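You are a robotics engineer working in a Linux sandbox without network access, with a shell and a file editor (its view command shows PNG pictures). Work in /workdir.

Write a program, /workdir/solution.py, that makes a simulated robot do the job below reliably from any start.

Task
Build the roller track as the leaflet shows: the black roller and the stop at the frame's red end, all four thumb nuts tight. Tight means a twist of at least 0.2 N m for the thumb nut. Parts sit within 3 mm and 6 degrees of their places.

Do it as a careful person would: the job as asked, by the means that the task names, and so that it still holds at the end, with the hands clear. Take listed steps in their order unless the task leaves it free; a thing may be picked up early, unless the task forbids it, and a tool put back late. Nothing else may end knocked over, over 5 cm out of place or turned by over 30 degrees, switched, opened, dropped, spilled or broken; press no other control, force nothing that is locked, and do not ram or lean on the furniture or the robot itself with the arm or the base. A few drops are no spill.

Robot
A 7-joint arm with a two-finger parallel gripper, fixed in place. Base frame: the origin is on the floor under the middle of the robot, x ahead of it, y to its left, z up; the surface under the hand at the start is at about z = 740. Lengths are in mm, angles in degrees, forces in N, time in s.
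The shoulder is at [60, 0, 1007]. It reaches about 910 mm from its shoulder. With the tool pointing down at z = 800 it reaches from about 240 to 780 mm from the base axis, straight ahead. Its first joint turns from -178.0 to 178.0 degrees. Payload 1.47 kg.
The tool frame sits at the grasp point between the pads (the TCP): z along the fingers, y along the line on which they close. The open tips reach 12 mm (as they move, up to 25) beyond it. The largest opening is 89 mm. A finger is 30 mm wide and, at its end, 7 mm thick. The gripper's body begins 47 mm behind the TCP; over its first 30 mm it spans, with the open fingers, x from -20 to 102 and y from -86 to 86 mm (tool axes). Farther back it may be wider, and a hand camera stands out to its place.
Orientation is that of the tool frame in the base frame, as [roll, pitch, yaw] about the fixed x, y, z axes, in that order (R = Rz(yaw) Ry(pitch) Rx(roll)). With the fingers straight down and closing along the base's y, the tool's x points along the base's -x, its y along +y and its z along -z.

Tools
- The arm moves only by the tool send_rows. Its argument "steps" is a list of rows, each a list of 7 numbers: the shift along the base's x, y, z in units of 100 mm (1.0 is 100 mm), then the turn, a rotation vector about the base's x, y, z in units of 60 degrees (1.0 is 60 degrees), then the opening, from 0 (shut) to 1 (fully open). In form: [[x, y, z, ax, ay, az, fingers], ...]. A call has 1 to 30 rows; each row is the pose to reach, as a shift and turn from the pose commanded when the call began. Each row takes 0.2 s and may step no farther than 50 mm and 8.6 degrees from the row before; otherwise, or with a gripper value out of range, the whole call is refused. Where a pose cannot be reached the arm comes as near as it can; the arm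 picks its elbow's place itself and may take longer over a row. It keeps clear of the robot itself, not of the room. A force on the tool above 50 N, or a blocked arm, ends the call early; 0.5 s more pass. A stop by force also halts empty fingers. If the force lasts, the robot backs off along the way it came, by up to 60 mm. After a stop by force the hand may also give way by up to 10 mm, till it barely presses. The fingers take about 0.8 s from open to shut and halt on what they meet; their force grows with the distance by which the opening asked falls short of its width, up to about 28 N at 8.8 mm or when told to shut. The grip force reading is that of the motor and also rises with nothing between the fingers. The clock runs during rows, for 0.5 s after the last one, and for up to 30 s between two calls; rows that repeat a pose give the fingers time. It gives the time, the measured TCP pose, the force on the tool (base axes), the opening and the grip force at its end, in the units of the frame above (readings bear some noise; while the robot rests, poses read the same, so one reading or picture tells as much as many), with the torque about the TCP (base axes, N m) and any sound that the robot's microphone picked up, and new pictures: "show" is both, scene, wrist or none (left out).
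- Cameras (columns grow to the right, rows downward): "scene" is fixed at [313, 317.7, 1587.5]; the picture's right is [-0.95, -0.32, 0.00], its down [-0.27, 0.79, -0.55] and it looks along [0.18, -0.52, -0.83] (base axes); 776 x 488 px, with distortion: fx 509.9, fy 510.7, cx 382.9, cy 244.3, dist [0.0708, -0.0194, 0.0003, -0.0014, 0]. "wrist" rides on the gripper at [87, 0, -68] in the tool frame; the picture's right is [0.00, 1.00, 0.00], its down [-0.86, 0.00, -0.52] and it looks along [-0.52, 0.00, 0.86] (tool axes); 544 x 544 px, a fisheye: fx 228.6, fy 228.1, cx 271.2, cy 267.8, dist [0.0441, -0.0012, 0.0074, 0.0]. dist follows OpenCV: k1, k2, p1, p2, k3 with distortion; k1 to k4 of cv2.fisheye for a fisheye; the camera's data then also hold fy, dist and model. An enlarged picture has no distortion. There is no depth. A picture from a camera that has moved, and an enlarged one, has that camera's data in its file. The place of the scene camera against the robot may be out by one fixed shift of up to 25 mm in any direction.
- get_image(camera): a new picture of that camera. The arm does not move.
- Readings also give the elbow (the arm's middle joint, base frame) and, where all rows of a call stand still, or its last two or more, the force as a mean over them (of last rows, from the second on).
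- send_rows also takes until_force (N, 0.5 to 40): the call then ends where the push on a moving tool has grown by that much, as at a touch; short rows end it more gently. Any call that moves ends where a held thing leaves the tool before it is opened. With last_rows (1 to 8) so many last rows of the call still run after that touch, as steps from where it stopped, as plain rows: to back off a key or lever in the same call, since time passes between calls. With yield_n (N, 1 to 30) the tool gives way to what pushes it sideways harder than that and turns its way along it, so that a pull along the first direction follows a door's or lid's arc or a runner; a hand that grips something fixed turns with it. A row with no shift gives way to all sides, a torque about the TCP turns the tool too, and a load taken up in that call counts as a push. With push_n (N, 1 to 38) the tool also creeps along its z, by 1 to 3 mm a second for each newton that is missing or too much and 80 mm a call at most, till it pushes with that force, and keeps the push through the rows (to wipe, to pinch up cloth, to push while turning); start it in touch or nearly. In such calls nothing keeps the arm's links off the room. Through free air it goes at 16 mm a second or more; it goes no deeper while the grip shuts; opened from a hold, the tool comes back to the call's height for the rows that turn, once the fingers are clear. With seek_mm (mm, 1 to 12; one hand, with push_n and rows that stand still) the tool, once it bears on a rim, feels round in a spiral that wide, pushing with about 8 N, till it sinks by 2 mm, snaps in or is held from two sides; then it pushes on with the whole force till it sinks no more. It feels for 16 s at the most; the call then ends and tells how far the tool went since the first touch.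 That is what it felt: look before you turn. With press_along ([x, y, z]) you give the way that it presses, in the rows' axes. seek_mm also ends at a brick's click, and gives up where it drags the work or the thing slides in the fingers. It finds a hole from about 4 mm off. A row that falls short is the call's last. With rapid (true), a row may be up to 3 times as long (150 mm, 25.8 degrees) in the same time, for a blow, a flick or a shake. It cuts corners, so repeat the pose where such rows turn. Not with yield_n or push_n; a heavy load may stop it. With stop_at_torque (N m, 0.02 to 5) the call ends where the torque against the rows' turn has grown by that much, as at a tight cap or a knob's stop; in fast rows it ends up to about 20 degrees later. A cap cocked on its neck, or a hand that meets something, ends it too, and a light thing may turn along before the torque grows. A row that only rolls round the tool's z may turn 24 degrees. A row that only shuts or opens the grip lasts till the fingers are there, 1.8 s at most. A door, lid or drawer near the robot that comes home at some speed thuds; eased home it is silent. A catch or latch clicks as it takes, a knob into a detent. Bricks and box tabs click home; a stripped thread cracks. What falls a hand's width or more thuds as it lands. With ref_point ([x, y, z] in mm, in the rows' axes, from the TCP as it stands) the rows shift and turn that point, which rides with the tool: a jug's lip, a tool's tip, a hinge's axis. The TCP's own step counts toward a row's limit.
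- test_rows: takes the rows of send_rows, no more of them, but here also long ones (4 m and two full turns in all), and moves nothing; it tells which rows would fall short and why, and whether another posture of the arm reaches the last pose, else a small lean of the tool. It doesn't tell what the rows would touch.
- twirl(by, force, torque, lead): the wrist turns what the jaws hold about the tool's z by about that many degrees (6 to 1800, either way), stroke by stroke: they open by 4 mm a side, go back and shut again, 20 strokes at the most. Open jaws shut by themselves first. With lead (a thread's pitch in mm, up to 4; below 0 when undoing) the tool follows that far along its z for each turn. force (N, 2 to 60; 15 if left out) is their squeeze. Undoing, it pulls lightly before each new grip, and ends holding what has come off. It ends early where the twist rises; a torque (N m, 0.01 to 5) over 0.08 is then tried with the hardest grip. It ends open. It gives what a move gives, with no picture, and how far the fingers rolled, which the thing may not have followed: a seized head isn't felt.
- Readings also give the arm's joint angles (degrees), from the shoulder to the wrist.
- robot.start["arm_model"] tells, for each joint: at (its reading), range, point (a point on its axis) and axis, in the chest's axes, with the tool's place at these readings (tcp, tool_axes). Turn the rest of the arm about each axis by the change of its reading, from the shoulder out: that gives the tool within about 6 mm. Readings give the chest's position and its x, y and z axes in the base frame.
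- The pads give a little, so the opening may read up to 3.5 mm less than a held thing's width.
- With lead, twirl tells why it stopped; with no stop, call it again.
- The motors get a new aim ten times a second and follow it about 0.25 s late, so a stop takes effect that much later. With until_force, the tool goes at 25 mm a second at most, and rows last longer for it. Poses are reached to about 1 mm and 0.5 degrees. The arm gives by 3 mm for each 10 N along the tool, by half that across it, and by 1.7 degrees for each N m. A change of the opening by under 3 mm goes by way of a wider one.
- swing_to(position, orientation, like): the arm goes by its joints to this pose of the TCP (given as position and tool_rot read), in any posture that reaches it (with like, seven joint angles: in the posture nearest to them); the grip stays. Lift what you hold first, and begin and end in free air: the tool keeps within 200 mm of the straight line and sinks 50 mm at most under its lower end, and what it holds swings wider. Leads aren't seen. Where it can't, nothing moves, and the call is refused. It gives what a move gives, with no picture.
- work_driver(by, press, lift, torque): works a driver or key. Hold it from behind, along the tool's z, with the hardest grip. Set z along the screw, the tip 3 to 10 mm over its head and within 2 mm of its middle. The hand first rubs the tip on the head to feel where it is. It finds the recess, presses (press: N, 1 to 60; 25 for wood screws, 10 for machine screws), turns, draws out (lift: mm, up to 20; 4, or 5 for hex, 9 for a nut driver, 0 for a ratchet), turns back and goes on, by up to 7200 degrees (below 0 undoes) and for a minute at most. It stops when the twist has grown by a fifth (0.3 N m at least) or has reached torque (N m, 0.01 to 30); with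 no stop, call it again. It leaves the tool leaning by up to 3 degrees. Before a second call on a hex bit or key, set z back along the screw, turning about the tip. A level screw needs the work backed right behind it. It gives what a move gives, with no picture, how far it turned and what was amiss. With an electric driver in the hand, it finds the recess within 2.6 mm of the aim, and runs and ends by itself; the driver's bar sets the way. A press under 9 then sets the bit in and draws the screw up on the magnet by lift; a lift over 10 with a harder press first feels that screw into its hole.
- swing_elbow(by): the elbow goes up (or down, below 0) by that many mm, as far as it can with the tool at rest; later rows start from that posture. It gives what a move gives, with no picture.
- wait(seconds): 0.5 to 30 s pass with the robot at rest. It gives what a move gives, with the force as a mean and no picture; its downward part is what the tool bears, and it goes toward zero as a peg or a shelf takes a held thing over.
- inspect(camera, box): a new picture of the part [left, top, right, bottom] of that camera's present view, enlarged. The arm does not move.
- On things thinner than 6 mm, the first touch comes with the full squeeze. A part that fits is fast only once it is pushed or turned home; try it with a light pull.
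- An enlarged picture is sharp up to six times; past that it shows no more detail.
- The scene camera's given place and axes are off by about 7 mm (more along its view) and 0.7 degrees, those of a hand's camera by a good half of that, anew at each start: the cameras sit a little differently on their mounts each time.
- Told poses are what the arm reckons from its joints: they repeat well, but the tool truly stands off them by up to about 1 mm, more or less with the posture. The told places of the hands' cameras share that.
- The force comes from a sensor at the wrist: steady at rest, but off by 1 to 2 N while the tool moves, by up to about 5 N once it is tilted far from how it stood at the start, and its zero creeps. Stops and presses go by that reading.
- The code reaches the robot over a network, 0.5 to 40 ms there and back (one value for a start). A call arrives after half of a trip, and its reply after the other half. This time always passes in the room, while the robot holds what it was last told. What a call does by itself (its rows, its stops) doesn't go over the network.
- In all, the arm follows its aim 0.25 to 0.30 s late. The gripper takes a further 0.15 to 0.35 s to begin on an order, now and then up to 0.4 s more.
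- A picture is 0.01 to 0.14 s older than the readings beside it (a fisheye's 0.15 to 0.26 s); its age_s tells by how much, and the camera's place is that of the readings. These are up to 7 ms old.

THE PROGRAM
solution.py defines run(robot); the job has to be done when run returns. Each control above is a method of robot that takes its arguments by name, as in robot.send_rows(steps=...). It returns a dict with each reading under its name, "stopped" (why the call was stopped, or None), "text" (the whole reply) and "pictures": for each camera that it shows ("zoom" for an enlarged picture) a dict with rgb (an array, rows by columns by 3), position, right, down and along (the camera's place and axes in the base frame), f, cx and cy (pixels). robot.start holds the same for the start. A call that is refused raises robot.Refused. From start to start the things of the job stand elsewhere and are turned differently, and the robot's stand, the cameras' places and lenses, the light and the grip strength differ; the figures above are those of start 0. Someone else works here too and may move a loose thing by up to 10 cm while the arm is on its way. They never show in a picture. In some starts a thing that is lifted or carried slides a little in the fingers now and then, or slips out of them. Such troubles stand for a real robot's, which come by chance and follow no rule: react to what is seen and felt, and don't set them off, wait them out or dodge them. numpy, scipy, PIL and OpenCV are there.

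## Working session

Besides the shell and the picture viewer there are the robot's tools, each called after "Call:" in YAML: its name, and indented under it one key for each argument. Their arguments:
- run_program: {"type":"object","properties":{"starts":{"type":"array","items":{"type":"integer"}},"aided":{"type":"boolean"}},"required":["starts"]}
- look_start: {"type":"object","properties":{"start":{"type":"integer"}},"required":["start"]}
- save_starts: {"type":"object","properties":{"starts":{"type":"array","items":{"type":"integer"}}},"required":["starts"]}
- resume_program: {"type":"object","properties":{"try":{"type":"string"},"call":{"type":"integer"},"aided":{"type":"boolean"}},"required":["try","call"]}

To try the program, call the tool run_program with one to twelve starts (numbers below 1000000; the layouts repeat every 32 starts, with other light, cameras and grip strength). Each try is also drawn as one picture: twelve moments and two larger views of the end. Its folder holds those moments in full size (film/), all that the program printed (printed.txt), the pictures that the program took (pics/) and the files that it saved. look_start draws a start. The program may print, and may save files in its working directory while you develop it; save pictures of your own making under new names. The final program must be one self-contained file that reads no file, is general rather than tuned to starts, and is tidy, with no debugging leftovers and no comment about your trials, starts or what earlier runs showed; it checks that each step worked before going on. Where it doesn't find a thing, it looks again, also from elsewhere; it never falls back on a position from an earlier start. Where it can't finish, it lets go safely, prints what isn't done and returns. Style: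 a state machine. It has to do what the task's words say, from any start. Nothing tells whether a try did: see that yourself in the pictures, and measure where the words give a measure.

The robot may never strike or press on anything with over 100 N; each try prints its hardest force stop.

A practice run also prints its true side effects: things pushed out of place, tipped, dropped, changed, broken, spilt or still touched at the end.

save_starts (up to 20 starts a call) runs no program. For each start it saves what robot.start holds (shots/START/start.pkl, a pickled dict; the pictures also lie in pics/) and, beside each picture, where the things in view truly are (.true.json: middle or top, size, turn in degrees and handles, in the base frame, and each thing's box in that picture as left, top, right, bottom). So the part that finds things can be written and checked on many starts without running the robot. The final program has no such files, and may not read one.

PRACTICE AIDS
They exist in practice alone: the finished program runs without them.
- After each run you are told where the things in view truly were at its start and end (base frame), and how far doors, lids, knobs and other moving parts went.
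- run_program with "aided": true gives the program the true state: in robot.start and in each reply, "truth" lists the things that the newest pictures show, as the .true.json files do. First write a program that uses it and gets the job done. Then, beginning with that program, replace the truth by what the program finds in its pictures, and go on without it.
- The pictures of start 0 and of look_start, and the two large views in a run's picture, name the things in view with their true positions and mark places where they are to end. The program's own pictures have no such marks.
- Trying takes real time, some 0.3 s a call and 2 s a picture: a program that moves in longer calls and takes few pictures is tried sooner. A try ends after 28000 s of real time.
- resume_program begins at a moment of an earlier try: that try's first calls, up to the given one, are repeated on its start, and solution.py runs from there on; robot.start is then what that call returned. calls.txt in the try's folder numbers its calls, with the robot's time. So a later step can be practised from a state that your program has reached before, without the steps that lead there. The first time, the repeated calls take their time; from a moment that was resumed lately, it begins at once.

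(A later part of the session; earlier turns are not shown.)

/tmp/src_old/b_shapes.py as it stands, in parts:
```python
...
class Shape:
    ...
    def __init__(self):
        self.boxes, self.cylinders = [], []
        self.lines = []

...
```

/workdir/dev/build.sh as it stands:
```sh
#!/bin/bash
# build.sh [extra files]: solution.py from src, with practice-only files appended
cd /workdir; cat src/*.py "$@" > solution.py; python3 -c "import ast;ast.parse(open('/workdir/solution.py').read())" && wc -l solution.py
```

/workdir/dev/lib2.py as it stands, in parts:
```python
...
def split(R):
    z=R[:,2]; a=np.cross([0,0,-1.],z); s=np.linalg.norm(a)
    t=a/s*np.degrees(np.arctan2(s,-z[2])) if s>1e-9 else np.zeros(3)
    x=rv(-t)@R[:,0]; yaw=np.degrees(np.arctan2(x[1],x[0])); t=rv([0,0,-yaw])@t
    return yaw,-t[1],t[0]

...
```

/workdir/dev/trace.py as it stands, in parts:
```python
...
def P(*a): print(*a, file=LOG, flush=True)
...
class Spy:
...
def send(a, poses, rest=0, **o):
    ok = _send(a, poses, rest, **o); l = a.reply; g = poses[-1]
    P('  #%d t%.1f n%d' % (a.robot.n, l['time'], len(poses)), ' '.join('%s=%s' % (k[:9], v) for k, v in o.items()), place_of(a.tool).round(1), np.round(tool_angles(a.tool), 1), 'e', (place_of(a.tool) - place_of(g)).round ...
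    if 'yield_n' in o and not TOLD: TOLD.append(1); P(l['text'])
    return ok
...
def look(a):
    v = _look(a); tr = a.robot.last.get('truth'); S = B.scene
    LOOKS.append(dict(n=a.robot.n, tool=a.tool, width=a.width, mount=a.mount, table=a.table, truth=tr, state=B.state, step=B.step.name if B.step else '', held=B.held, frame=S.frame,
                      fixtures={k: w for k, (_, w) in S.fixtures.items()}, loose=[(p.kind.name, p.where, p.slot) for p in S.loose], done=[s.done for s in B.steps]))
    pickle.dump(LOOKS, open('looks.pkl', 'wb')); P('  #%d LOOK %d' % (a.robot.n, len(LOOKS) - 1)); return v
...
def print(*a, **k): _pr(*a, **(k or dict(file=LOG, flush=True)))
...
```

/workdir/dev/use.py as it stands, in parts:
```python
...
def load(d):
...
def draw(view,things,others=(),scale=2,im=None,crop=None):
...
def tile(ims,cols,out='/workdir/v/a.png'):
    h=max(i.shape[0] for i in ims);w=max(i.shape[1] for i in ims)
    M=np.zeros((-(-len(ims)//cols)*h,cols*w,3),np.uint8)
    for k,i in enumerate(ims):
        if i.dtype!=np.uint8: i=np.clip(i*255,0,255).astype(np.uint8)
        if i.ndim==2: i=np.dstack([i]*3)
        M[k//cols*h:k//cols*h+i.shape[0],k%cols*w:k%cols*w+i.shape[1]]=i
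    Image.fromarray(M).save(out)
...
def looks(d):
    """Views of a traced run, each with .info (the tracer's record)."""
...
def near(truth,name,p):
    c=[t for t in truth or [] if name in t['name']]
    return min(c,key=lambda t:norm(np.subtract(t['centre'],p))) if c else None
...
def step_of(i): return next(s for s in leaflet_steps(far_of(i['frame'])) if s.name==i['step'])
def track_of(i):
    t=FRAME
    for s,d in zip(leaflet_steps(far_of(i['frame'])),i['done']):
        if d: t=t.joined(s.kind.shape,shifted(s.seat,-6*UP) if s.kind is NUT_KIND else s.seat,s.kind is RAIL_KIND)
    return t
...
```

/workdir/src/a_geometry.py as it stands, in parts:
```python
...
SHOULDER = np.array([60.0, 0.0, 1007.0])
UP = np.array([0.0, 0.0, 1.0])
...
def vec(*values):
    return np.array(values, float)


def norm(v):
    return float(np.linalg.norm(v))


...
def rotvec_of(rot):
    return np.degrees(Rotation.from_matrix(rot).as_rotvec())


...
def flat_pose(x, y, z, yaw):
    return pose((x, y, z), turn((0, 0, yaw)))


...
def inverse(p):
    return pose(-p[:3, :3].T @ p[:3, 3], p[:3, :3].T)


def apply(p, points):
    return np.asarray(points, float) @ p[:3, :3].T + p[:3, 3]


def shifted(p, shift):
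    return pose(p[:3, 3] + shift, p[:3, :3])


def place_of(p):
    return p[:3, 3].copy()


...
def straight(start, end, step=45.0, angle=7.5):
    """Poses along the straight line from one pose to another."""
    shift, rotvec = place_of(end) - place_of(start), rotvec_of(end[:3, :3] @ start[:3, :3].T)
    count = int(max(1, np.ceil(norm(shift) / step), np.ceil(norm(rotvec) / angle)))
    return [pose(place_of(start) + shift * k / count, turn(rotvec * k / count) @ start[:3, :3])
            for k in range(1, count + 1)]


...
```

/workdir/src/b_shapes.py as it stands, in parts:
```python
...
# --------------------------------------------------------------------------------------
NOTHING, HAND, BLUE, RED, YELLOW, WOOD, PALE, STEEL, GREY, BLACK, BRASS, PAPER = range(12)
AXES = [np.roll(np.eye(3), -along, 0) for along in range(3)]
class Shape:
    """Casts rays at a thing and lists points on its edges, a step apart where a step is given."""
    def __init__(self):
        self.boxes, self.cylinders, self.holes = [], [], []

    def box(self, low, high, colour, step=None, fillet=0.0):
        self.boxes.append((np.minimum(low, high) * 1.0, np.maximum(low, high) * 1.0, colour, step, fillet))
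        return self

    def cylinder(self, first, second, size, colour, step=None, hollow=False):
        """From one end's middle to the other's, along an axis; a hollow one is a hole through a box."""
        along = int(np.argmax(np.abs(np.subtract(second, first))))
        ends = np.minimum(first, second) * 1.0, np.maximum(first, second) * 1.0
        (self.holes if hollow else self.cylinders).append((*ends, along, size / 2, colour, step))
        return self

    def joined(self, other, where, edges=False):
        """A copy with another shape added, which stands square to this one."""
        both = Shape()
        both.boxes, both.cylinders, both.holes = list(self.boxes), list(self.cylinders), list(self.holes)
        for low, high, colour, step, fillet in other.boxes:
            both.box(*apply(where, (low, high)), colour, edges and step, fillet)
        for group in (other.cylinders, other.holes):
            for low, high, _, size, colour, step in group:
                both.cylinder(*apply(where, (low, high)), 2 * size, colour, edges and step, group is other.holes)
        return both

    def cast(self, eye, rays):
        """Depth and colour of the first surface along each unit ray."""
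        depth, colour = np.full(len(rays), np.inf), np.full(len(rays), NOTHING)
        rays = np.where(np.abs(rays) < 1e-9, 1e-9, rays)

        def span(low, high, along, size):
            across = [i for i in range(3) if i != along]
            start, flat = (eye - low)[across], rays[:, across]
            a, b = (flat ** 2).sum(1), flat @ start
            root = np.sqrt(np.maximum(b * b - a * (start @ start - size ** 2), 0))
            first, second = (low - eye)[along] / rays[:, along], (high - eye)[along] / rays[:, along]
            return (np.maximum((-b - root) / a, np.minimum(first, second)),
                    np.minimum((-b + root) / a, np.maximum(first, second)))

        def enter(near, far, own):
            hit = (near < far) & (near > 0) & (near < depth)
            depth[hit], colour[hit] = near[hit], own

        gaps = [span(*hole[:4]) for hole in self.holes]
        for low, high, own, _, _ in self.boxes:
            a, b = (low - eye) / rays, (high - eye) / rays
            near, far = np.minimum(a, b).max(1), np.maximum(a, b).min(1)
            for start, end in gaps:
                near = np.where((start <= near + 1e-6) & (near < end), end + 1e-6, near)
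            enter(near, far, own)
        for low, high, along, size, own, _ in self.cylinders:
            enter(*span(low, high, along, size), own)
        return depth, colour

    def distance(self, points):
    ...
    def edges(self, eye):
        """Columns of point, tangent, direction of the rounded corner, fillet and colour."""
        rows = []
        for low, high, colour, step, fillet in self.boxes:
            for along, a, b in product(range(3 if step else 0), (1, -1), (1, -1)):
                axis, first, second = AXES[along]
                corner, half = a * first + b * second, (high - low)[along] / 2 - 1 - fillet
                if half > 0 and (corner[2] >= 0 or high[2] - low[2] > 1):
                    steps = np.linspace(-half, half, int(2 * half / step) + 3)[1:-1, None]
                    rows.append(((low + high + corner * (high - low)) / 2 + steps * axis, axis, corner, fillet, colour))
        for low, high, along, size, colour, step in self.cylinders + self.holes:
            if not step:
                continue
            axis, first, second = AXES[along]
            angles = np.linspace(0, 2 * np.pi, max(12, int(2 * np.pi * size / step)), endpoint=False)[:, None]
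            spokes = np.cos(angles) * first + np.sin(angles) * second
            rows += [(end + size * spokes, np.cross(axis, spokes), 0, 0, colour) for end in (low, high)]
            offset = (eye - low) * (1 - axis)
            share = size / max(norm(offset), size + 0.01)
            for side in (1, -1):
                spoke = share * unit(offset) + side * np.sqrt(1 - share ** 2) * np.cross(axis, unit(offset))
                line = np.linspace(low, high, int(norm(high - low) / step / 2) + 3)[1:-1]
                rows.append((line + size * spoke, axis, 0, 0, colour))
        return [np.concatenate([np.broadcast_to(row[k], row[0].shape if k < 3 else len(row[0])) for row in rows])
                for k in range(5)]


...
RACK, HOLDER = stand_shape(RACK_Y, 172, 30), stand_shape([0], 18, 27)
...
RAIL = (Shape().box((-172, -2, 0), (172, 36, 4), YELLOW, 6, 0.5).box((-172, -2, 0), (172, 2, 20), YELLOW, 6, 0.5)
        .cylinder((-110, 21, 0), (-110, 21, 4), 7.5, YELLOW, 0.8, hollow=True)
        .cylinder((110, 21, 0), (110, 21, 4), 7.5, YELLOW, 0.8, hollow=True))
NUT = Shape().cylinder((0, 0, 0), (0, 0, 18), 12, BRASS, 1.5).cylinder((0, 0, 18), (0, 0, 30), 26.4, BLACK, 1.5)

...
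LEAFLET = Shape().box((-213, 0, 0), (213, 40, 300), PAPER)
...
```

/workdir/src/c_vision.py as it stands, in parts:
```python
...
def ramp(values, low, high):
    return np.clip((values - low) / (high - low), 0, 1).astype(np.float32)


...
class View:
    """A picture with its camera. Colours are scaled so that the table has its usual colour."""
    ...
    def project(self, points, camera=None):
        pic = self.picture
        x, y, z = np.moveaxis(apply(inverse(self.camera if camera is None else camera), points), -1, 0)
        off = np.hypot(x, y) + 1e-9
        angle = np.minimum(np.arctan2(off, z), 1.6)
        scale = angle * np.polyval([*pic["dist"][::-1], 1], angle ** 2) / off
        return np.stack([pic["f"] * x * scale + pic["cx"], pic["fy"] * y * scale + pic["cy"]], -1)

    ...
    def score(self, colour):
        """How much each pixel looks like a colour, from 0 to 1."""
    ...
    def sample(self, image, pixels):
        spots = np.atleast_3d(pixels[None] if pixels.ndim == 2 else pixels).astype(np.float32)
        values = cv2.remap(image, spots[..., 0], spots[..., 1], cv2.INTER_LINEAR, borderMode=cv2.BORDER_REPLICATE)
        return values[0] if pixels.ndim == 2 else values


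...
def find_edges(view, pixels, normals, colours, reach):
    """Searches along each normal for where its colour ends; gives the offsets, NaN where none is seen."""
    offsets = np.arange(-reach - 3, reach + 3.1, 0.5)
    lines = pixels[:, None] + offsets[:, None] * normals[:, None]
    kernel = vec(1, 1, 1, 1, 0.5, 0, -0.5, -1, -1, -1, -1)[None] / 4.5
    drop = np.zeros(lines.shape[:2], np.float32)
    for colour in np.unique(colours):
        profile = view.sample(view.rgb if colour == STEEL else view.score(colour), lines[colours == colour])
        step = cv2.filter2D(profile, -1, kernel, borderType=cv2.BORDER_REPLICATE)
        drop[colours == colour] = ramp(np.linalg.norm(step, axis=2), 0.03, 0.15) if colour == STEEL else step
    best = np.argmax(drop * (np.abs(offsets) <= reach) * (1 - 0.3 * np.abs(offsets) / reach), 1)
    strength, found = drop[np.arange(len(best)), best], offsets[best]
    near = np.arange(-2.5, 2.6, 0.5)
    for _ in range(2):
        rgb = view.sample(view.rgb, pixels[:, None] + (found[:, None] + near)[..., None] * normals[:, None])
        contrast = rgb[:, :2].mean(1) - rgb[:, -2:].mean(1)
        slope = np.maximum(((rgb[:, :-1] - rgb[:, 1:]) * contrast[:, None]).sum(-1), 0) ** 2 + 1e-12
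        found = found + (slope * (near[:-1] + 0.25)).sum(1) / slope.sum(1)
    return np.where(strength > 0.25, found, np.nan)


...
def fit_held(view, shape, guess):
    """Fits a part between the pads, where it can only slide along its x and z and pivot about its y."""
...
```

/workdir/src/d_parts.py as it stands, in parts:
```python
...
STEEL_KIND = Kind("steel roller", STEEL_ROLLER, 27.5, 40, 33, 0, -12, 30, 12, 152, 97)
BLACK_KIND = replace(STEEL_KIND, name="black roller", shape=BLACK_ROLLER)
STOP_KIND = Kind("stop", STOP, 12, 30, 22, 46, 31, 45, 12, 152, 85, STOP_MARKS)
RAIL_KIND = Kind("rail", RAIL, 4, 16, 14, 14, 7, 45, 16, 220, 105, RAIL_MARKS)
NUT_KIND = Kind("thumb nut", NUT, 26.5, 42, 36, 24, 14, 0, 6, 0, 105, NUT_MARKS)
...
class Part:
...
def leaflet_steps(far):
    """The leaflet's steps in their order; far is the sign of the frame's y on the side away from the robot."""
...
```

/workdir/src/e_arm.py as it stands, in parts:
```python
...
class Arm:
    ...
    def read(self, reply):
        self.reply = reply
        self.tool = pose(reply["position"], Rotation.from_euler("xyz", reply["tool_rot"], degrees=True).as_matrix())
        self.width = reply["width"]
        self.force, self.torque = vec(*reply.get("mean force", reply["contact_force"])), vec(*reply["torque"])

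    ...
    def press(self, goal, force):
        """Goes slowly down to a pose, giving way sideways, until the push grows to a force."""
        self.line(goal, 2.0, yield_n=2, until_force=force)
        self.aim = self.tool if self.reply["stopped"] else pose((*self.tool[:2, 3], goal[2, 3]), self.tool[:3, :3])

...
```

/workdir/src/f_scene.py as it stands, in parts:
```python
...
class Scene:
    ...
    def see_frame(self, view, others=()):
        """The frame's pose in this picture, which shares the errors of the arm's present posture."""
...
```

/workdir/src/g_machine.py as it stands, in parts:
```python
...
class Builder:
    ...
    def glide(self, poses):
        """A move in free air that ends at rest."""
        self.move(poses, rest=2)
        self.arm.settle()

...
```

View /workdir/v/a.png

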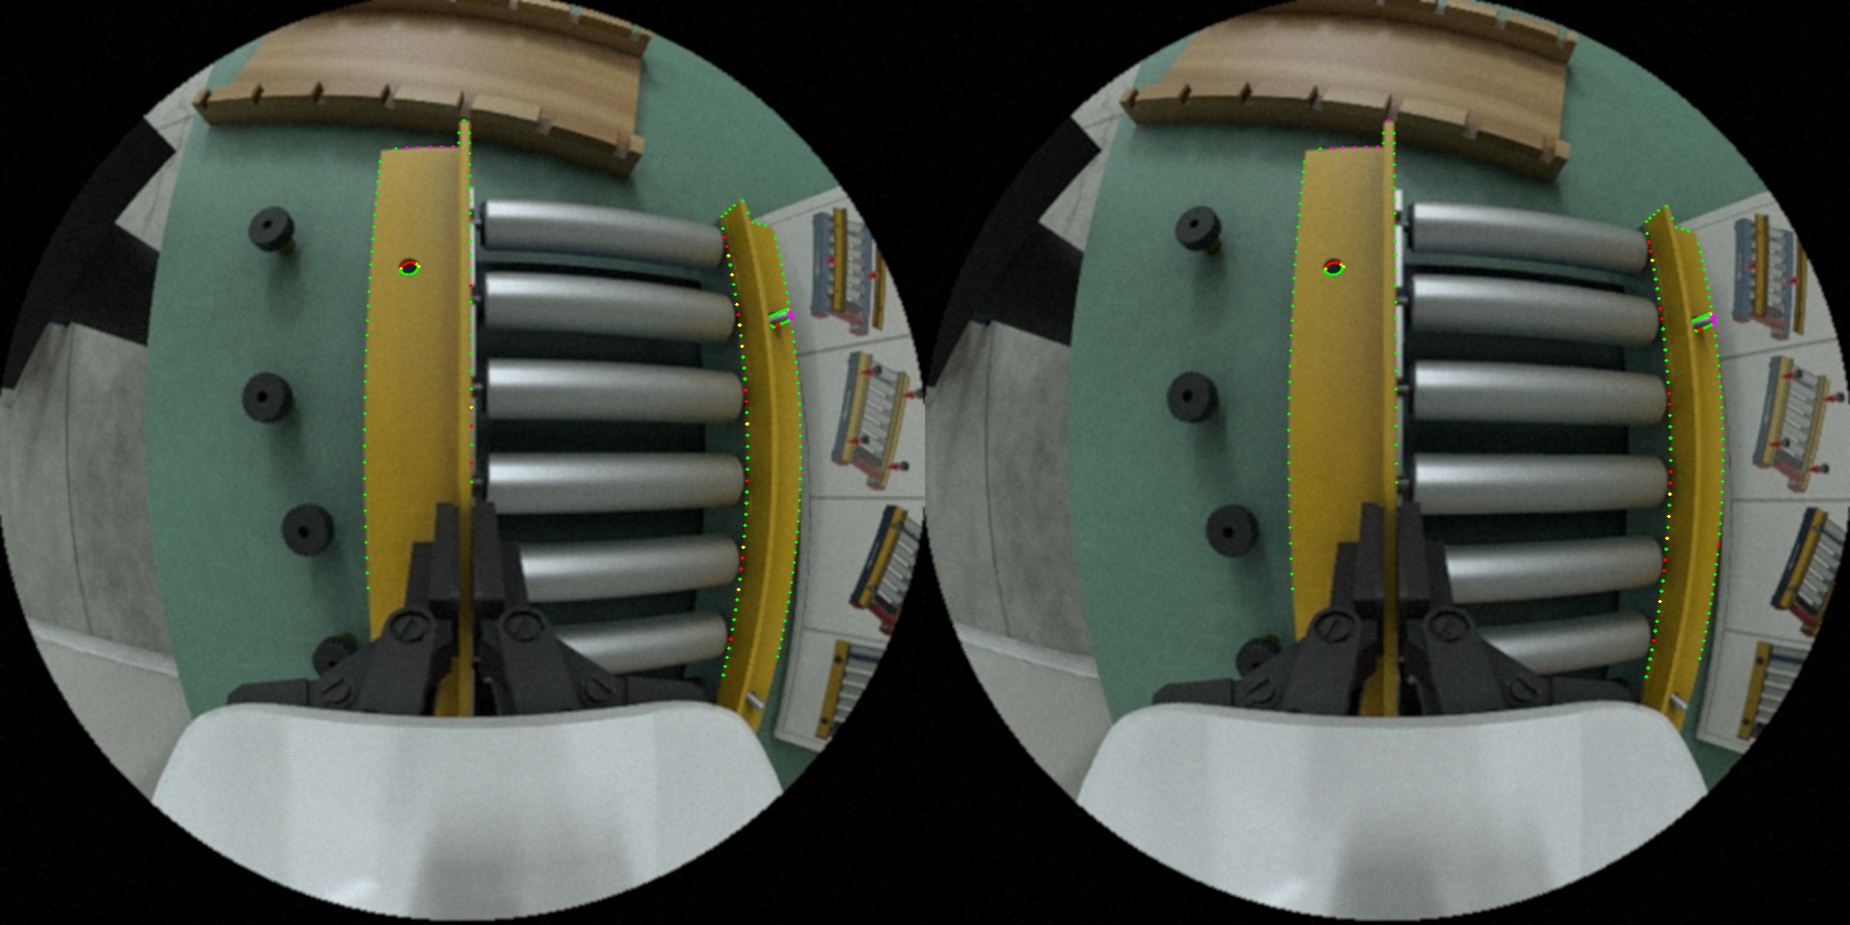

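```bash
cd /workdir; cat dev/exp.py | cut -c1-220; cat > dev/snap.py <<'E'
# snap.py RUN LOOK -> dev/_snap.py : state of a traced run at a look, for resumed experiments
import sys,pickle,base64
L=pickle.load(open(f'/workdir/runs/{sys.argv[1]}/looks.pkl','rb'))[int(sys.argv[2])]
L.pop('truth')
import numpy as np
def plain(x):
    if isinstance(x,np.ndarray): return {'__a':x.tolist()}
    if isinstance(x,dict): return {k:plain(v) for k,v in x.items()}
    if isinstance(x,(list,tuple)): return [plain(v) for v in x]
    if isinstance(x,np.generic): return x.item()
    return x
open('/workdir/dev/_snap.py','w').write('''
def _un(x):
    if isinstance(x, dict): return np.array(x['__a']) if '__a' in x else {k: _un(v) for k, v in x.items()}
    return [_un(v) for v in x] if isinstance(x, list) else x
SNAP = _un(%r)
def restored(robot):
    global B
    B = Builder(Spy(robot)); B.state = 'exp'; i = SNAP; S = B.scene
    B.arm.mount, B.arm.table, S.frame, B.held = i['mount'], i['table'], i['frame'], i['held']
    B.steps = leaflet_steps(np.sign(S.frame[:3, 1] @ (place_of(S.frame) - SHOULDER)))
    for s, d in zip(B.steps, i['done']):
        s.done = d
        if d: S.track = S.track.joined(s.kind.shape, shifted(s.seat, -6 * UP) if s.kind is NUT_KIND else s.seat, s.kind is RAIL_KIND)
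    B.step = next((s for s in B.steps if s.name == i['step']), None)
    S.fixtures = {k: ({'leaflet': LEAFLET, 'rack': RACK, 'holder': HOLDER}[k], w) for k, w in i['fixtures'].items()}
    K = {k.name: k for k in (STEEL_KIND, BLACK_KIND, STOP_KIND, RAIL_KIND, NUT_KIND)}
    S.loose = [Part(K[n], w, s) for n, w, s in i['loose']]
    if B.held is not None: B.arm.opening = 0
    return B
''' % plain(L))
print('call',L['n'],L['state'],L['step'])
E
python3 dev/snap.py 016_start23 40
cat > dev/x.py <<'E'
def run(robot):
    B = restored(robot); a = B.arm; S = B.scene
    try:
        seat = S.frame @ B.step.seat; goal = seat @ inverse(B.held); R = seat[:3, :3]
        hover = shifted(goal, 34 * UP)
        for off in ((0, -55, 10), (0, 50, 0), (0, 0, 0)):
            B.glide(straight(a.aim, shifted(hover, R @ vec(*off)))); v = a.look()
        px = v.project(apply(a.tool @ B.held, [(110, 21, 4)]))[0]
        a.robot.inspect(camera='wrist', box=[int(px[0] - 45), int(px[1] - 75), int(px[0] + 45), int(px[1] + 15)])
        def attempt(dx, dy, dyaw=0):
            g = seat @ flat_pose(dx, dy, 0, dyaw) @ inverse(B.held)
            B.glide(straight(a.aim, shifted(g, 19 * UP))); rel = six(inverse(seat) @ a.tool @ B.held)
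            a.press(shifted(g, 8 * UP), 2.0)
            P('TRY', dx, dy, dyaw, 'at', rel.round(2), 'end', six(inverse(seat) @ a.tool @ B.held).round(2), 'stopped' if a.reply['stopped'] else 'IN', a.force, a.torque @ R)
            B.glide(straight(a.aim, shifted(a.aim, 12 * UP), 6))
        for dx, dy in ((0, 0), (0, 1), (0, -1), (0, 2), (0, -2), (1, 0), (-1, 0), (2, 0), (-2, 0), (1.5, 1.5), (-1.5, 1.5), (1.5, -1.5), (-1.5, -1.5)):
            attempt(dx, dy)
        g = seat @ flat_pose(2, 2.5, 0, 0) @ inverse(B.held)
        B.glide(straight(a.aim, shifted(g, 19 * UP))); a.press(shifted(g, 8 * UP), 2.0)
        a.send([a.aim], rest=1, push_n=8, seek_mm=5, press_along=[0, 0, -1]); P(a.reply['text']); P(six(inverse(seat) @ a.tool @ B.held).round(2)); a.look()
    except Exception: P(traceback.format_exc())
def six(w): return np.r_[place_of(w), rotvec_of(w[:3, :3])]
E
dev/build.sh dev/trace.py dev/_snap.py dev/x.py
```

```text
import pickle,os,time
np.set_printoptions(precision=2,suppress=True,linewidth=250)
LOG=open('log.txt','w')
def P(*a): print(*a,file=LOG,flush=True)
START=int(os.getcwd().split('start')[-1]) if 'start' in os.getcwd() else -1
def say(a,tag):
    l=a.reply; P(tag,'t',l['time'],place_of(a.tool),np.array(tool_angles(a.tool)),'e',place_of(a.tool)-place_of(a.aim),rotvec_of(a.tool[:3,:3]@a.aim[:3,:3].T),'F',a.force,'T',a.torque,'w',a.width,l['grip_force'],'q',np.r
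PICS=[]
def pic(a,tag):
    r=a.robot.get_image(camera='wrist'); PICS.append((tag,r['pictures']['wrist'],place_of(a.tool),a.tool[:3,:3],r.get('truth'),a.width)); return r
def scene(a,Pt,half=40):
    v=View(a.robot.start['pictures']['scene'],vec(255,255,255)) if 'scene' in a.robot.start['pictures'] else SC; u,w=v.project(Pt)
    r=a.robot.inspect(camera='scene',box=[int(max(0,u-half*1.6)),int(max(0,w-half)),int(min(776,u+half*1.6)),int(min(488,w+half))])
    P('   ',[(t['name'],t['centre'],t['yaw'],t['tilt']) for t in r.get('truth',[]) if norm(np.subtract(t['centre'],Pt))<120])
def save(): pickle.dump((PICS,{}),open('log.pkl','wb'))
def things(r,name): 
    L=[]
    for t in r['truth']:
        if t['name']==name and not any(norm(np.subtract(t['centre'],u['centre']))<3 for u in L): L.append(t)
    return L
def home(a,az,r):
    a.line(pose((*a.aim[:2,3],1110),a.aim[:3,:3]))
    T=tool_pose(vec(60,0,1130)+toward(az)*r,az,25)
    a.read(a.robot.swing_to(position=place_of(T).tolist(),orientation=Rotation.from_matrix(T[:3,:3]).as_euler('xyz',degrees=True).tolist(),like=[az,0,0,100,0,100,0])); a.aim=T
call 154 align near rail
1467 solution.py
```

Call:
resume_program:
  try: "016_start23"
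  call: 153
  aided: true

```text
start 23: the program ran to its end; ended at 242 s after 3 calls; force stops 0; side effects: none; picture: runs/017_start23/film.png
truly, at the start (base frame, mm): track frame middle [702.0, 205.0, 773.0], turned -47.0 degrees; steel roller middle [242.0, 326.0, 763.0], turned 28.0 degrees; steel roller middle [289.0, 351.0, 763.0], turned 28.0 degrees; steel roller middle [382.0, 400.0, 763.0], turned 28.0 degrees; steel roller middle [429.0, 425.0, 763.0], turned 28.0 degrees; steel roller middle [476.0, 450.0, 763.0], turned 28.0 degrees; steel roller middle [523.0, 474.0, 763.0], turned 28.0 degrees; brake roller middle [335.0, 376.0, 763.0], turned 28.0 degrees; end stop middle [877.0, -153.0, 774.0], turned -32.0 degrees; guide rail middle [824.0, 17.0, 750.0], turned 46.0 degrees; guide rail middle [842.0, -57.0, 750.0], turned 45.0 degrees; thumb nut middle [440.0, 205.0, 755.0], turned -19.0 degrees; thumb nut middle [519.0, 132.0, 755.0], turned -18.0 degrees; thumb nut middle [647.0, 46.0, 755.0], turned 158.0 degrees; thumb nut middle [586.0, 95.0, 755.0], turned -176.0 degrees; roller rack middle [382.0, 400.0, 755.0], turned 28.0 degrees
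truly, at the end (base frame, mm): track frame middle [702.0, 205.0, 773.0], turned -47.0 degrees; steel roller middle [625.0, 289.0, 781.0], turned -47.0 degrees; steel roller middle [656.0, 257.0, 781.0], turned -47.0 degrees; steel roller middle [596.0, 322.0, 781.0], turned -47.0 degrees; steel roller middle [685.0, 224.0, 781.0], turned -47.0 degrees; steel roller middle [715.0, 192.0, 781.0], turned -47.0 degrees; steel roller middle [745.0, 159.0, 781.0], turned -47.0 degrees; brake roller middle [775.0, 126.0, 781.0], turned -48.0 degrees; end stop middle [804.0, 93.0, 797.0], turned -47.0 degrees; guide rail middle [767.0, 270.0, 800.0], turned -47.0 degrees; guide rail middle [578.0, 85.0, 784.0], turned 91.0 degrees; thumb nut middle [440.0, 205.0, 755.0], turned -19.0 degrees; thumb nut middle [519.0, 132.0, 755.0], turned -18.0 degrees; thumb nut middle [647.0, 46.0, 755.0], turned 158.0 degrees; roller rack middle [382.0, 400.0, 755.0], turned 28.0 degrees; roller track leaflet middle [883.0, 395.0, 873.0], turned -41.0 degrees
```

```bash
cd /workdir; ls runs | tail -3; cat runs/017_start23/log.txt | cut -c1-250; cat runs/017_start23/printed.txt | head; cat runs/017_start23/calls.txt | tail -8; sed -n 148,158p runs/016_start23/calls.txt
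```

```text
016_start3
016_start7
017_start23
  #1 t239.9 n2  [687.1 190.1 871.4] [131.6  29.8  -0.3] e [-0.4 -1.8  1.5] F [-3.5 -2.7  1.1] T [-0.02 -0.04 -0.5 ] w 6.7 28.7 q [   2   72   28   23    0  101 -117] S648  
  #2 LOOK 0
  #3 t241.6 n3  [609.9 122.9 859.6] [134.3  29.9  -0.3] e [-0.5  2.4 -0.3] F [-2.  -0.6 -0.4] T [-0.05 -0.06  0.01] w 0.0 22.2 q [ -18   44   31   80    4   79 -127] S571 STOP stopped in row 5: the held thing left the tool; the commanded pose is now 
Traceback (most recent call last):
  File "solution.py", line 1452, in run
    B.glide(straight(a.aim, shifted(hover, R @ vec(*off)))); v = a.look()
    ~~~~~~~^^^^^^^^^^^^^^^^^^^^^^^^^^^^^^^^^^^^^^^^^^^^^^^^
  File "solution.py", line 1095, in glide
    self.move(poses, rest=2)
    ~~~~~~~~~^^^^^^^^^^^^^^^
  File "solution.py", line 1091, in move
    raise Setback(self.arm.reply["stopped"] or "the arm fell short")
<run_path>.Setback: stopped in row 5: the held thing left the tool; the commanded pose is now the measured one

149 229.4 s send_rows
150 231.5 s send_rows
151 232.9 s send_rows
152 234.2 s send_rows
153 238.2 s send_rows
154 239.9 s send_rows
155 239.9 s get_image
156 241.6 s send_rows
148 227.1 s get_image
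149 229.4 s send_rows
150 231.5 s send_rows
151 232.9 s send_rows
152 234.2 s send_rows
153 238.2 s send_rows
154 238.2 s get_image
155 239.5 s send_rows
156 241.5 s send_rows
157 242.5 s send_rows
158 243.6 s send_rows
```

```bash
cd /workdir; sed -i 's/for off in ((0, -55, 10), (0, 50, 0), (0, 0, 0)):/for off in ((0, 0, 20), (0, -55, 20), (0, 50, 20), (0, 50, 0), (0, 0, 0)):/' dev/x.py; dev/build.sh dev/trace.py dev/_snap.py dev/x.py
```

```text
1467 solution.py
```

Call:
resume_program:
  try: "016_start23"
  call: 153
  aided: true

```text
start 23: the program ran to its end; ended at 300 s after 54 calls; force stops 0; side effects: track rail is still touched; picture: runs/018_start23/film.png
truly, at the start (base frame, mm): track frame middle [702.0, 205.0, 773.0], turned -47.0 degrees; steel roller middle [242.0, 326.0, 763.0], turned 28.0 degrees; steel roller middle [289.0, 351.0, 763.0], turned 28.0 degrees; steel roller middle [382.0, 400.0, 763.0], turned 28.0 degrees; steel roller middle [429.0, 425.0, 763.0], turned 28.0 degrees; steel roller middle [476.0, 450.0, 763.0], turned 28.0 degrees; steel roller middle [523.0, 474.0, 763.0], turned 28.0 degrees; brake roller middle [335.0, 376.0, 763.0], turned 28.0 degrees; end stop middle [877.0, -153.0, 774.0], turned -32.0 degrees; guide rail middle [824.0, 17.0, 750.0], turned 46.0 degrees; guide rail middle [842.0, -57.0, 750.0], turned 45.0 degrees; thumb nut middle [440.0, 205.0, 755.0], turned -19.0 degrees; thumb nut middle [519.0, 132.0, 755.0], turned -18.0 degrees; thumb nut middle [647.0, 46.0, 755.0], turned 158.0 degrees; thumb nut middle [586.0, 95.0, 755.0], turned -176.0 degrees; roller rack middle [382.0, 400.0, 755.0], turned 28.0 degrees
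truly, at the end (base frame, mm): track frame middle [702.0, 205.0, 773.0], turned -47.0 degrees; steel roller middle [625.0, 289.0, 781.0], turned -47.0 degrees; steel roller middle [656.0, 257.0, 781.0], turned -47.0 degrees; steel roller middle [596.0, 322.0, 781.0], turned -47.0 degrees; steel roller middle [685.0, 224.0, 781.0], turned -47.0 degrees; steel roller middle [715.0, 192.0, 781.0], turned -47.0 degrees; steel roller middle [745.0, 159.0, 781.0], turned -47.0 degrees; brake roller middle [775.0, 126.0, 781.0], turned -48.0 degrees; end stop middle [805.0, 94.0, 797.0], turned -47.0 degrees; guide rail middle [767.0, 270.0, 800.0], turned -47.0 degrees; guide rail middle [631.0, 144.0, 810.0], turned 133.0 degrees; thumb nut middle [440.0, 205.0, 755.0], turned -19.0 degrees; thumb nut middle [519.0, 132.0, 755.0], turned -18.0 degrees; thumb nut middle [647.0, 46.0, 755.0], turned 158.0 degrees; thumb nut middle [586.0, 95.0, 755.0], turned -176.0 degrees; roller track leaflet middle [883.0, 395.0, 873.0], turned -41.0 degrees
```

```bash
cd /workdir; grep -v '^  #' runs/018_start23/log.txt | sed -E 's/ +/ /g' | cut -c1-330 | tail -42; ls runs/018_start23/pics | tail -22 | tr '\n' ' '
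python3 - <<'E'
exec(open('/workdir/dev/use.py').read())
L=pickle.load(open('runs/018_start23/looks.pkl','rb'))
fs=[f for f in sorted(glob.glob('runs/018_start23/pics/*_wrist.png'))][-len(L):]
ims=[]
for l,f in zip(L,fs):
    p=json.load(open(f[:-3]+'json')); p['rgb']=np.array(Image.open(f).convert('RGB'))
    v=View(p,l['table'],l['mount'],l['tool'],l['width']); S=Scene(); S.frame=l['frame']; S.track=track_of(l)
    h=fit_held(v,RAIL,v.tool@l['held']); F=S.see_frame(v,[(RAIL,h.where)])
    print(f,six(inverse(l['frame'])@F),six(inverse(v.tool@l['held'])@h.where))
    ims.append(draw(v,[(S.track,F)],[(RAIL,h.where)],scale=1.25,im=draw(v,[(RAIL,h.where)],scale=1.25)))
z=glob.glob('runs/018_start23/pics/*zoom*.png')
tile([ims[1],ims[2],cv2.resize(np.array(Image.open(z[-1]).convert('RGB')),(680,680))],3)
E
```

```text
time: 247.4
position: [647.1, 154.4, 842.4]
tool_rot: [-179.8, -30.1, 132.4]
contact_force: [-0.5, -0.1, -1.5]
torque: [0.01, -0.09, -0.02]
width: 4.0
grip_force: 26.5
joint angles: [-8.1, 52.4, 23.7, 65.0, 6.4, 82.4, -124.5]
elbow: [321.9, -16.0, 1148.1]
joints allow a turn about the tool's z of: [320.0, -70.0]
chest position: [0.0, 0.0, 1007.0]
chest axes: [[1.0, 0.0, 0.0], [0.0, 1.0, 0.0], [0.0, 0.0, 1.0]]
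stopped in row 4: the force on the tool changed by as much as was asked; the commanded pose now lies on the row's line, as far along as the tool got
TRY 0 0 0 at [ 0.51 0.54 18.91 0.17 -0.1 -0.31] end [ 0.03 0.17 16.51 0.17 -0.1 -0.31] stopped [-0.5 -0.1 -1.5] [-0.07 0.05 -0.02]
TRY 0 1 0 at [-0.15 1.07 19.11 0. -0.1 0.19] end [ 0.07 0.78 16.41 0.09 -0.1 0.24] stopped [-0.4 0.1 -1.6] [-0.03 0.06 0. ]
TRY 0 -1 0 at [-0.9 -1.43 18.7 -0. 0. 0.19] end [ 0.26 -0.54 16.41 0. -0.1 0.19] stopped [-0.2 0. -1.8] [-0.04 0.02 0.01]
TRY 0 2 0 at [-0.45 1.7 18.9 0. 0. 0.19] end [-0.11 1.91 16.21 0.09 -0.1 0.24] stopped [-0.3 0.1 -1.8] [-0.04 0.03 0.01]
TRY 0 -2 0 at [ 0.12 -2.32 19.41 0. -0.1 0.19] end [ 0.27 -2.39 16.21 0.09 -0.1 0.24] stopped [-0.4 0. -1.8] [-0.06 0.04 -0.01]
TRY 1 0 0 at [ 0.81 0.05 19.11 0. -0.1 0.19] end [ 0.89 0.03 8.5 -0. -0. -0.21] IN [-0.5 -0.2 -1.8] [-0.06 0.03 -0.01]
TRY -1 0 0 at [-0.89 0.29 18.9 -0.09 -0. 0.24] end [-1.03 0.19 16.4 -0. 0. 0.19] stopped [-0.6 -0.1 -2.1] [-0.08 0.02 -0.02]
TRY 2 0 0 at [ 2.17 -0.23 18.9 -0.09 -0. 0.24] end [ 1.87 -0.06 7.91 -0.09 -0.1 -0.16] IN [-0.4 0.3 -2.1] [-0.06 0.04 -0.02]
TRY -2 0 0 at [-1.95 0.12 19.2 -0.17 -0. 0.19] end [-2.15 -0.19 16.3 -0.09 -0. 0.24] stopped [-0.3 0. -1.7] [-0.04 0.04 0. ]
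TRY 1.5 1.5 0 at [ 1.25 1.51 19.6 -0.17 -0. 0.19] end [ 1.89 1.31 16.01 -0.09 -0.1 0.24] stopped [-0.7 0.3 -1.4] [-0.04 0.02 0. ]
TRY -1.5 1.5 0 at [-1.22 1.35 19.3 -0.17 -0. 0.19] end [-2.15 1.58 16.2 -0.09 -0. 0.24] stopped [-0.1 0. -1.8] [-0.03 0.01 0.01]
TRY 1.5 -1.5 0 at [ 0.96 -2.04 19.1 -0.17 -0. 0.19] end [ 1.44 -1.61 16.5 -0.09 -0. 0.24] stopped [-0.3 0.3 -2. ] [-0.02 0.03 0.01]
TRY -1.5 -1.5 0 at [-1.3 -1.98 18.8 -0.17 -0. 0.19] end [-1.23 -2. 16.2 -0.09 -0. 0.14] stopped [-0.4 0.2 -1.8] [-0.03 0.03 0.01]
time: 300.2
position: [645.4, 154.5, 835.7]
tool_rot: [-179.6, -31.1, 133.2]
contact_force: [-0.7, 0.1, 0.8]
mean force: [-1.13, -0.13, 4.57]
torque: [-0.02, -0.07, -0.03]
width: 4.0
grip_force: 26.4
joint angles: [-8.6, 54.0, 24.9, 63.7, 5.4, 83.4, -124.9]
elbow: [324.9, -17.9, 1139.9]
joints allow a turn about the tool's z of: [320.0, -60.0]
the tool went since the first touch: [1.5, 0.5, -6.2]
chest position: [0.0, 0.0, 1007.0]
chest axes: [[1.0, 0.0, 0.0], [0.0, 1.0, 0.0], [0.0, 0.0, 1.0]]
stopped in row 2: it sank and bears again, or is held from two sides; the commanded pose is now the measured one
[ 1.88 1.51 9.87 0.35 -1.1 0.6 ]
186_wrist.json 186_wrist.png 188_wrist.json 188_wrist.png 190_wrist.json 190_wrist.png 192_wrist.json 192_wrist.png 194_wrist.json 194_wrist.png 195_zoom.json 195_zoom.png 242_wrist.json 242_wrist.png runs/018_start23/pics/186_wrist.png [ 1.29 -2.11  2.13  0.1  -0.01  0.1 ] [-2.2  -0.73  1.74  0.33  0.5   0.19]
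runs/018_start23/pics/188_wrist.png [-1.45  0.37 -1.34  0.23 -0.04 -0.03] [-1.62 -0.53 -0.51 -0.02 -0.96  0.02]
runs/018_start23/pics/190_wrist.png [-0.69  1.01 -1.22  0.1  -0.03 -0.08] [-2.19 -0.48  0.49  0.14 -0.17 -0.  ]
runs/018_start23/pics/192_wrist.png [-1.    1.11 -1.    0.14 -0.02 -0.07] [-1.75 -0.41  1.23  0.33  0.36  0.17]
runs/018_start23/pics/194_wrist.png [ 1.23 -1.7   2.21  0.09  0.    0.04] [-1.72 -0.38  0.91  0.3  -0.    0.03]
runs/018_start23/pics/242_wrist.png [ 1.88 -1.52  1.88  0.08  0.04  0.28] [-1.67 -0.39  1.94  0.56 -1.86  0.21]
```

View /workdir/v/a.png

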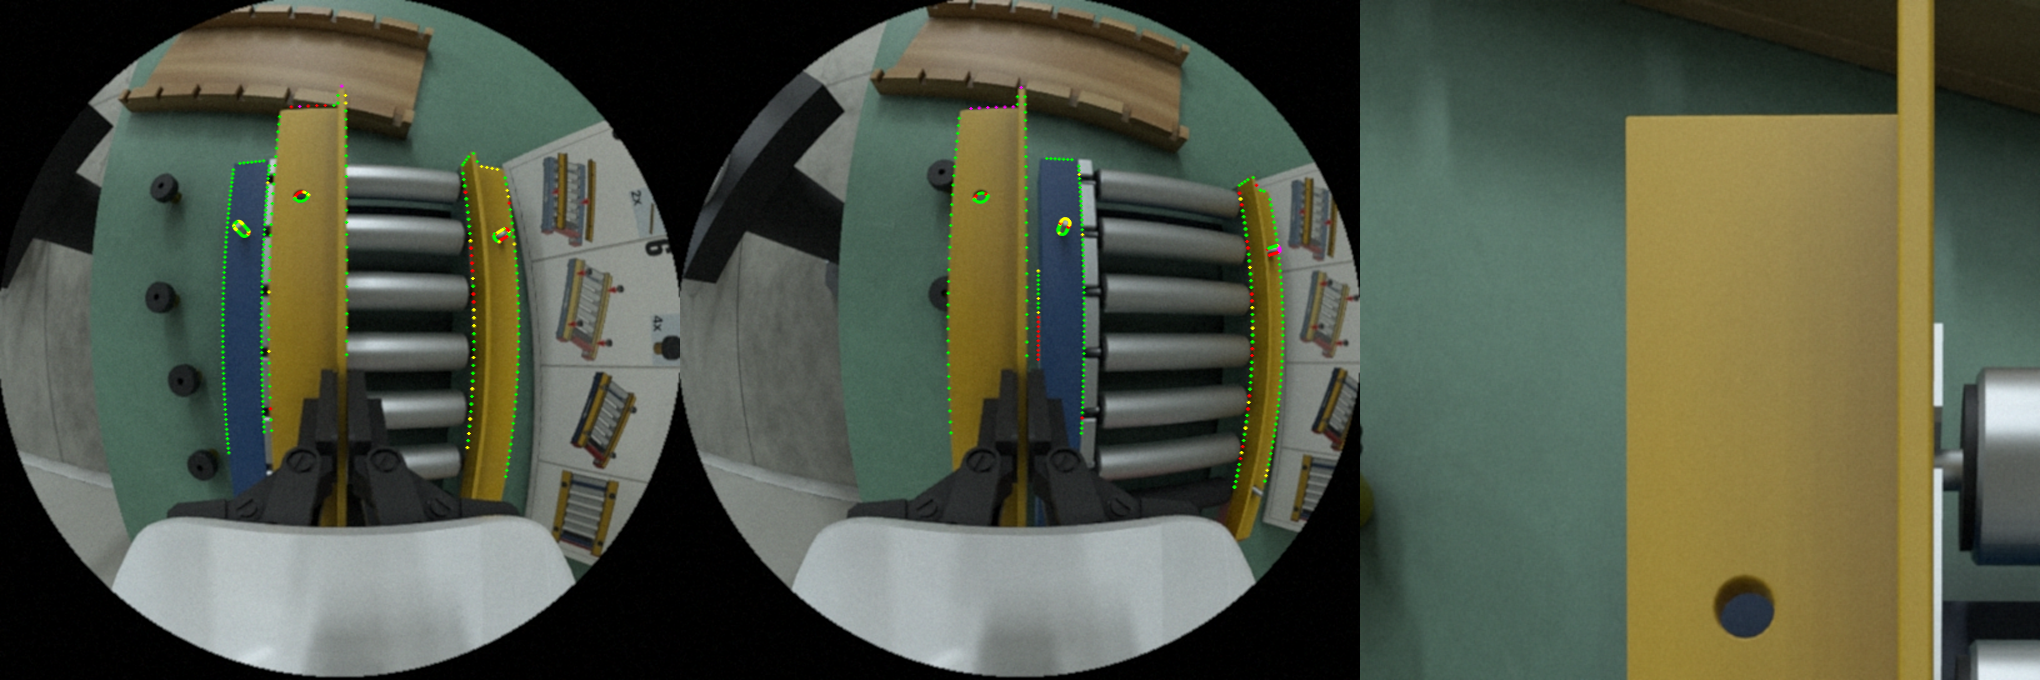

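```bash
cd /workdir; cp -r src /tmp/src_016; python3 - <<'E'
import re
s=open('src/b_shapes.py').read()
def rep(a,b,n=1):
    global s
    assert s.count(a)>=1,a
    s=s.replace(a,b)
rep("GREY, BLACK, BRASS, PAPER = range(12)","GREY, BLACK, BRASS, PAPER, HOLE = range(13)")
rep("self.boxes, self.cylinders, self.holes = [], [], []","self.boxes, self.cylinders = [], []")
rep('''    def cylinder(self, first, second, size, colour, step=None, hollow=False):
        """From one end's middle to the other's, along an axis; a hollow one is a hole through a box."""''','''    def cylinder(self, first, second, size, colour, step=None):
        """From one end's middle to the other's, along an axis."""''')
rep("(self.holes if hollow else self.cylinders).append((*ends, along, size / 2, colour, step))\n        return self\n","""self.cylinders.append((*ends, along, size / 2, colour, step))
        return self

    def hole(self, x, y, z, size):
        return self.cylinder((x, y, z - 0.1), (x, y, z + 0.05), size, HOLE, 0.8)
""")
rep("both.boxes, both.cylinders, both.holes = list(self.boxes), list(self.cylinders), list(self.holes)","both.boxes, both.cylinders = list(self.boxes), list(self.cylinders)")
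rep("""        for group in (other.cylinders, other.holes):
            for low, high, _, size, colour, step in group:
                both.cylinder(*apply(where, (low, high)), 2 * size, colour, edges and step, group is other.holes)
""","""        for low, high, _, size, colour, step in other.cylinders:
            both.cylinder(*apply(where, (low, high)), 2 * size, colour, edges and step)
""")
a=s.index("        def span(low, high, along, size):"); b=s.index("        return depth, colour")
s=s[:a]+'''        def enter(near, far, own):
            hit = (near < far) & (near > 0) & (near < depth)
            depth[hit], colour[hit] = near[hit], own

        for low, high, own, _, _ in self.boxes:
            first, second = (low - eye) / rays, (high - eye) / rays
            enter(np.minimum(first, second).max(1), np.maximum(first, second).min(1), own)
        for low, high, along, size, own, _ in self.cylinders:
            start, flat = np.delete(eye - low, along), np.delete(rays, along, 1)
            a, b = (flat ** 2).sum(1), flat @ start
            root = np.sqrt(np.maximum(b * b - a * (start @ start - size ** 2), 0))
            first, second = (low - eye)[along] / rays[:, along], (high - eye)[along] / rays[:, along]
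            enter(np.maximum((-b - root) / a, np.minimum(first, second)),
                  np.minimum((-b + root) / a, np.maximum(first, second)), own)
'''+s[b:]
rep("in self.cylinders + self.holes:","in self.cylinders:")
rep("""            rows += [(end + size * spokes, np.cross(axis, spokes), 0, 0, colour) for end in (low, high)]
""","""            ends = [high] if colour == HOLE else [low, high]
            rows += [(end + size * spokes, np.cross(axis, spokes), 0, 0, colour) for end in ends]
""")
rep("""        .cylinder((-110, 21, 0), (-110, 21, 4), 7.5, YELLOW, 0.8, hollow=True)
        .cylinder((110, 21, 0), (110, 21, 4), 7.5, YELLOW, 0.8, hollow=True))
NUT = Shape().cylinder((0, 0, 0), (0, 0, 18), 12, BRASS, 1.5).cylinder((0, 0, 18), (0, 0, 30), 26.4, BLACK, 1.5)""",
"""        .hole(-110, 21, 4, 7.5).hole(110, 21, 4, 7.5))
NUT = (Shape().cylinder((0, 0, 0), (0, 0, 18), 12, BRASS, 1.5).cylinder((0, 0, 18), (0, 0, 30), 26.4, BLACK, 1.5)
       .hole(0, 0, 30, 6))""")
open('src/b_shapes.py','w').write(s)
s=open('src/c_vision.py').read()
rep("""        profile = view.sample(view.rgb if colour == STEEL else view.score(colour), lines[colours == colour])
        step = cv2.filter2D(profile, -1, kernel, borderType=cv2.BORDER_REPLICATE)
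        drop[colours == colour] = ramp(np.linalg.norm(step, axis=2), 0.03, 0.15) if colour == STEEL else step
""","""        by_contrast = colour in (STEEL, HOLE)
        profile = view.sample(view.rgb if by_contrast else view.score(colour), lines[colours == colour])
        step = cv2.filter2D(profile, -1, kernel, borderType=cv2.BORDER_REPLICATE)
        drop[colours == colour] = ramp(np.linalg.norm(step, axis=2), 0.03, 0.15) if by_contrast else step
""")
open('src/c_vision.py','w').write(s)
E
cat > /tmp/t.py <<'E'
exec(open('/workdir/dev/use.py').read())
# held fits: share and offsets over all recorded align looks
import collections
R=collections.defaultdict(list)
for d in sorted(glob.glob('runs/016_start*')):
    d=d.split('/')[-1]; V=looks(d)[:66]; prev=None
    for k,v in enumerate(V):
        i=v.info
        if i['state']=='align' and prev!='align':
            st=step_of(i); g=v.tool@i['held']; h=fit_held(v,st.kind.shape,g)
            tr=near(i['truth'],st.kind.name.split()[-1].replace('rail','guide rail'),place_of(h.where))
            c=apply(g,{'rail':(0,17,10),'stop':(0,0,27),'thumb nut':(0,0,15)}.get(st.kind.name,(0,0,0)))
            R[st.kind.name].append((d[4:],k,round(h.share,2),six(inverse(g)@h.where).round(1),((tr['centre']-c)@g[:3,:3]).round(1),tr['tilt']))
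        prev=i['state']
for n,r in R.items():
    print(n,'shares',sorted(x[2] for x in r))
    for x in r:
        if n in('rail','thumb nut','stop') or x[2]<0.8 or norm(x[4])>3.5: print('   ',*x)
E
python3 /tmp/t.py | sed -E 's/ +/ /g'
```

```text
steel roller shares [0.71, 0.79, 0.79, 0.8, 0.82, 0.82, 0.83, 0.83, 0.83, 0.84, 0.84, 0.85, 0.85, 0.86, 0.86, 0.86, 0.86, 0.86, 0.86, 0.86, 0.87, 0.87, 0.88, 0.88, 0.88, 0.88, 0.89, 0.89, 0.9, 0.9, 0.9, 0.9, 0.9, 0.91, 0.92, 0.93]
 start0 20 0.79 [-0.4 -0.1 -0.8 0. 1.3 0.2] [1.2 1. 0.2] 15
 start2 22 0.83 [-15.5 -0.2 10.4 0. 14. 0. ] [-16. -0.3 8.6] 46
 start3 22 0.71 [-16.5 -2.1 -5.7 0. 11. 0.1] [-11.6 0.8 8.2] 46
 start7 11 0.79 [-0.4 -0.9 -1.2 -0. 1.6 -0.1] [0.2 0.4 0.3] 15
black roller shares [0.94, 0.94, 0.95, 0.95, 0.96, 0.96]
stop shares [0.92, 0.93, 0.94, 0.98, 1.0, 1.0]
 start0 29 1.0 [ 0.6 0.1 -0.6 0. -0.4 -0. ] [-0.8 -0.4 -0.3] 1
 start11 29 0.93 [-0.9 0.3 -1.6 -0. -1.2 -0. ] [0.2 0. 0.2] 0
 start2 32 0.98 [ 1. 0.1 -1.7 -0.1 -4.1 -0. ] [0.1 0.1 1.2] 0
 start23 31 0.94 [-0.8 0. 2. -0.9 1. -0.3] [-1. 0.1 1.9] 0
 start3 32 1.0 [-1.1 -0.2 -1.1 0. 1.5 0.1] [-0.9 0.2 -1. ] 1
 start7 30 0.92 [ 0.5 0.2 -17.7 0.6 -0.4 -0.1] [ 1. 0.1 -18.9] 1
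rail shares [0.49, 0.59, 0.82, 0.87, 0.88, 0.94, 0.97, 0.98, 0.99]
 start0 33 0.82 [-0.1 -0.7 2.8 0.5 0.9 0.4] [-0. 0.8 -0.2] 0
 start0 37 0.49 [ 0.3 0.6 1.2 0. -0.2 -0.1] [66. 0.3 -0.8] 0
 start11 34 0.88 [ 0.2 -0.8 4.3 0.8 1.7 0.3] [ 0.2 -0.2 -0.2] 1
 start2 44 0.59 [-10.2 -0.8 2.4 0.1 -0.1 0. ] [66.4 0.1 0.5] 0
 start23 34 0.99 [-3.6 -0.6 5.5 0.5 1.2 0.3] [-1.9 0.1 1. ] 0
 start23 40 0.94 [-2. -0.3 0.9 0.5 0.4 0.1] [-2. 0.6 -0.6] 0
 start3 36 0.87 [-0.3 0. 0.7 0.2 -0.1 -0.1] [-0.7 0.5 -1. ] 0
 start7 35 0.98 [-0.3 0. -7.6 0.2 -1. -0.4] [-0.7 -0.4 -7.6] 1
 start7 42 0.97 [ 0.1 -0.5 3.4 0.6 1.5 0.4] [ 0.5 0.4 -0.1] 0
thumb nut shares [0.6]
 start7 62 0.6 [-1.8 -0.6 2.5 0. 0.6 0. ] [-0.1 -0.4 3.5] 0
```

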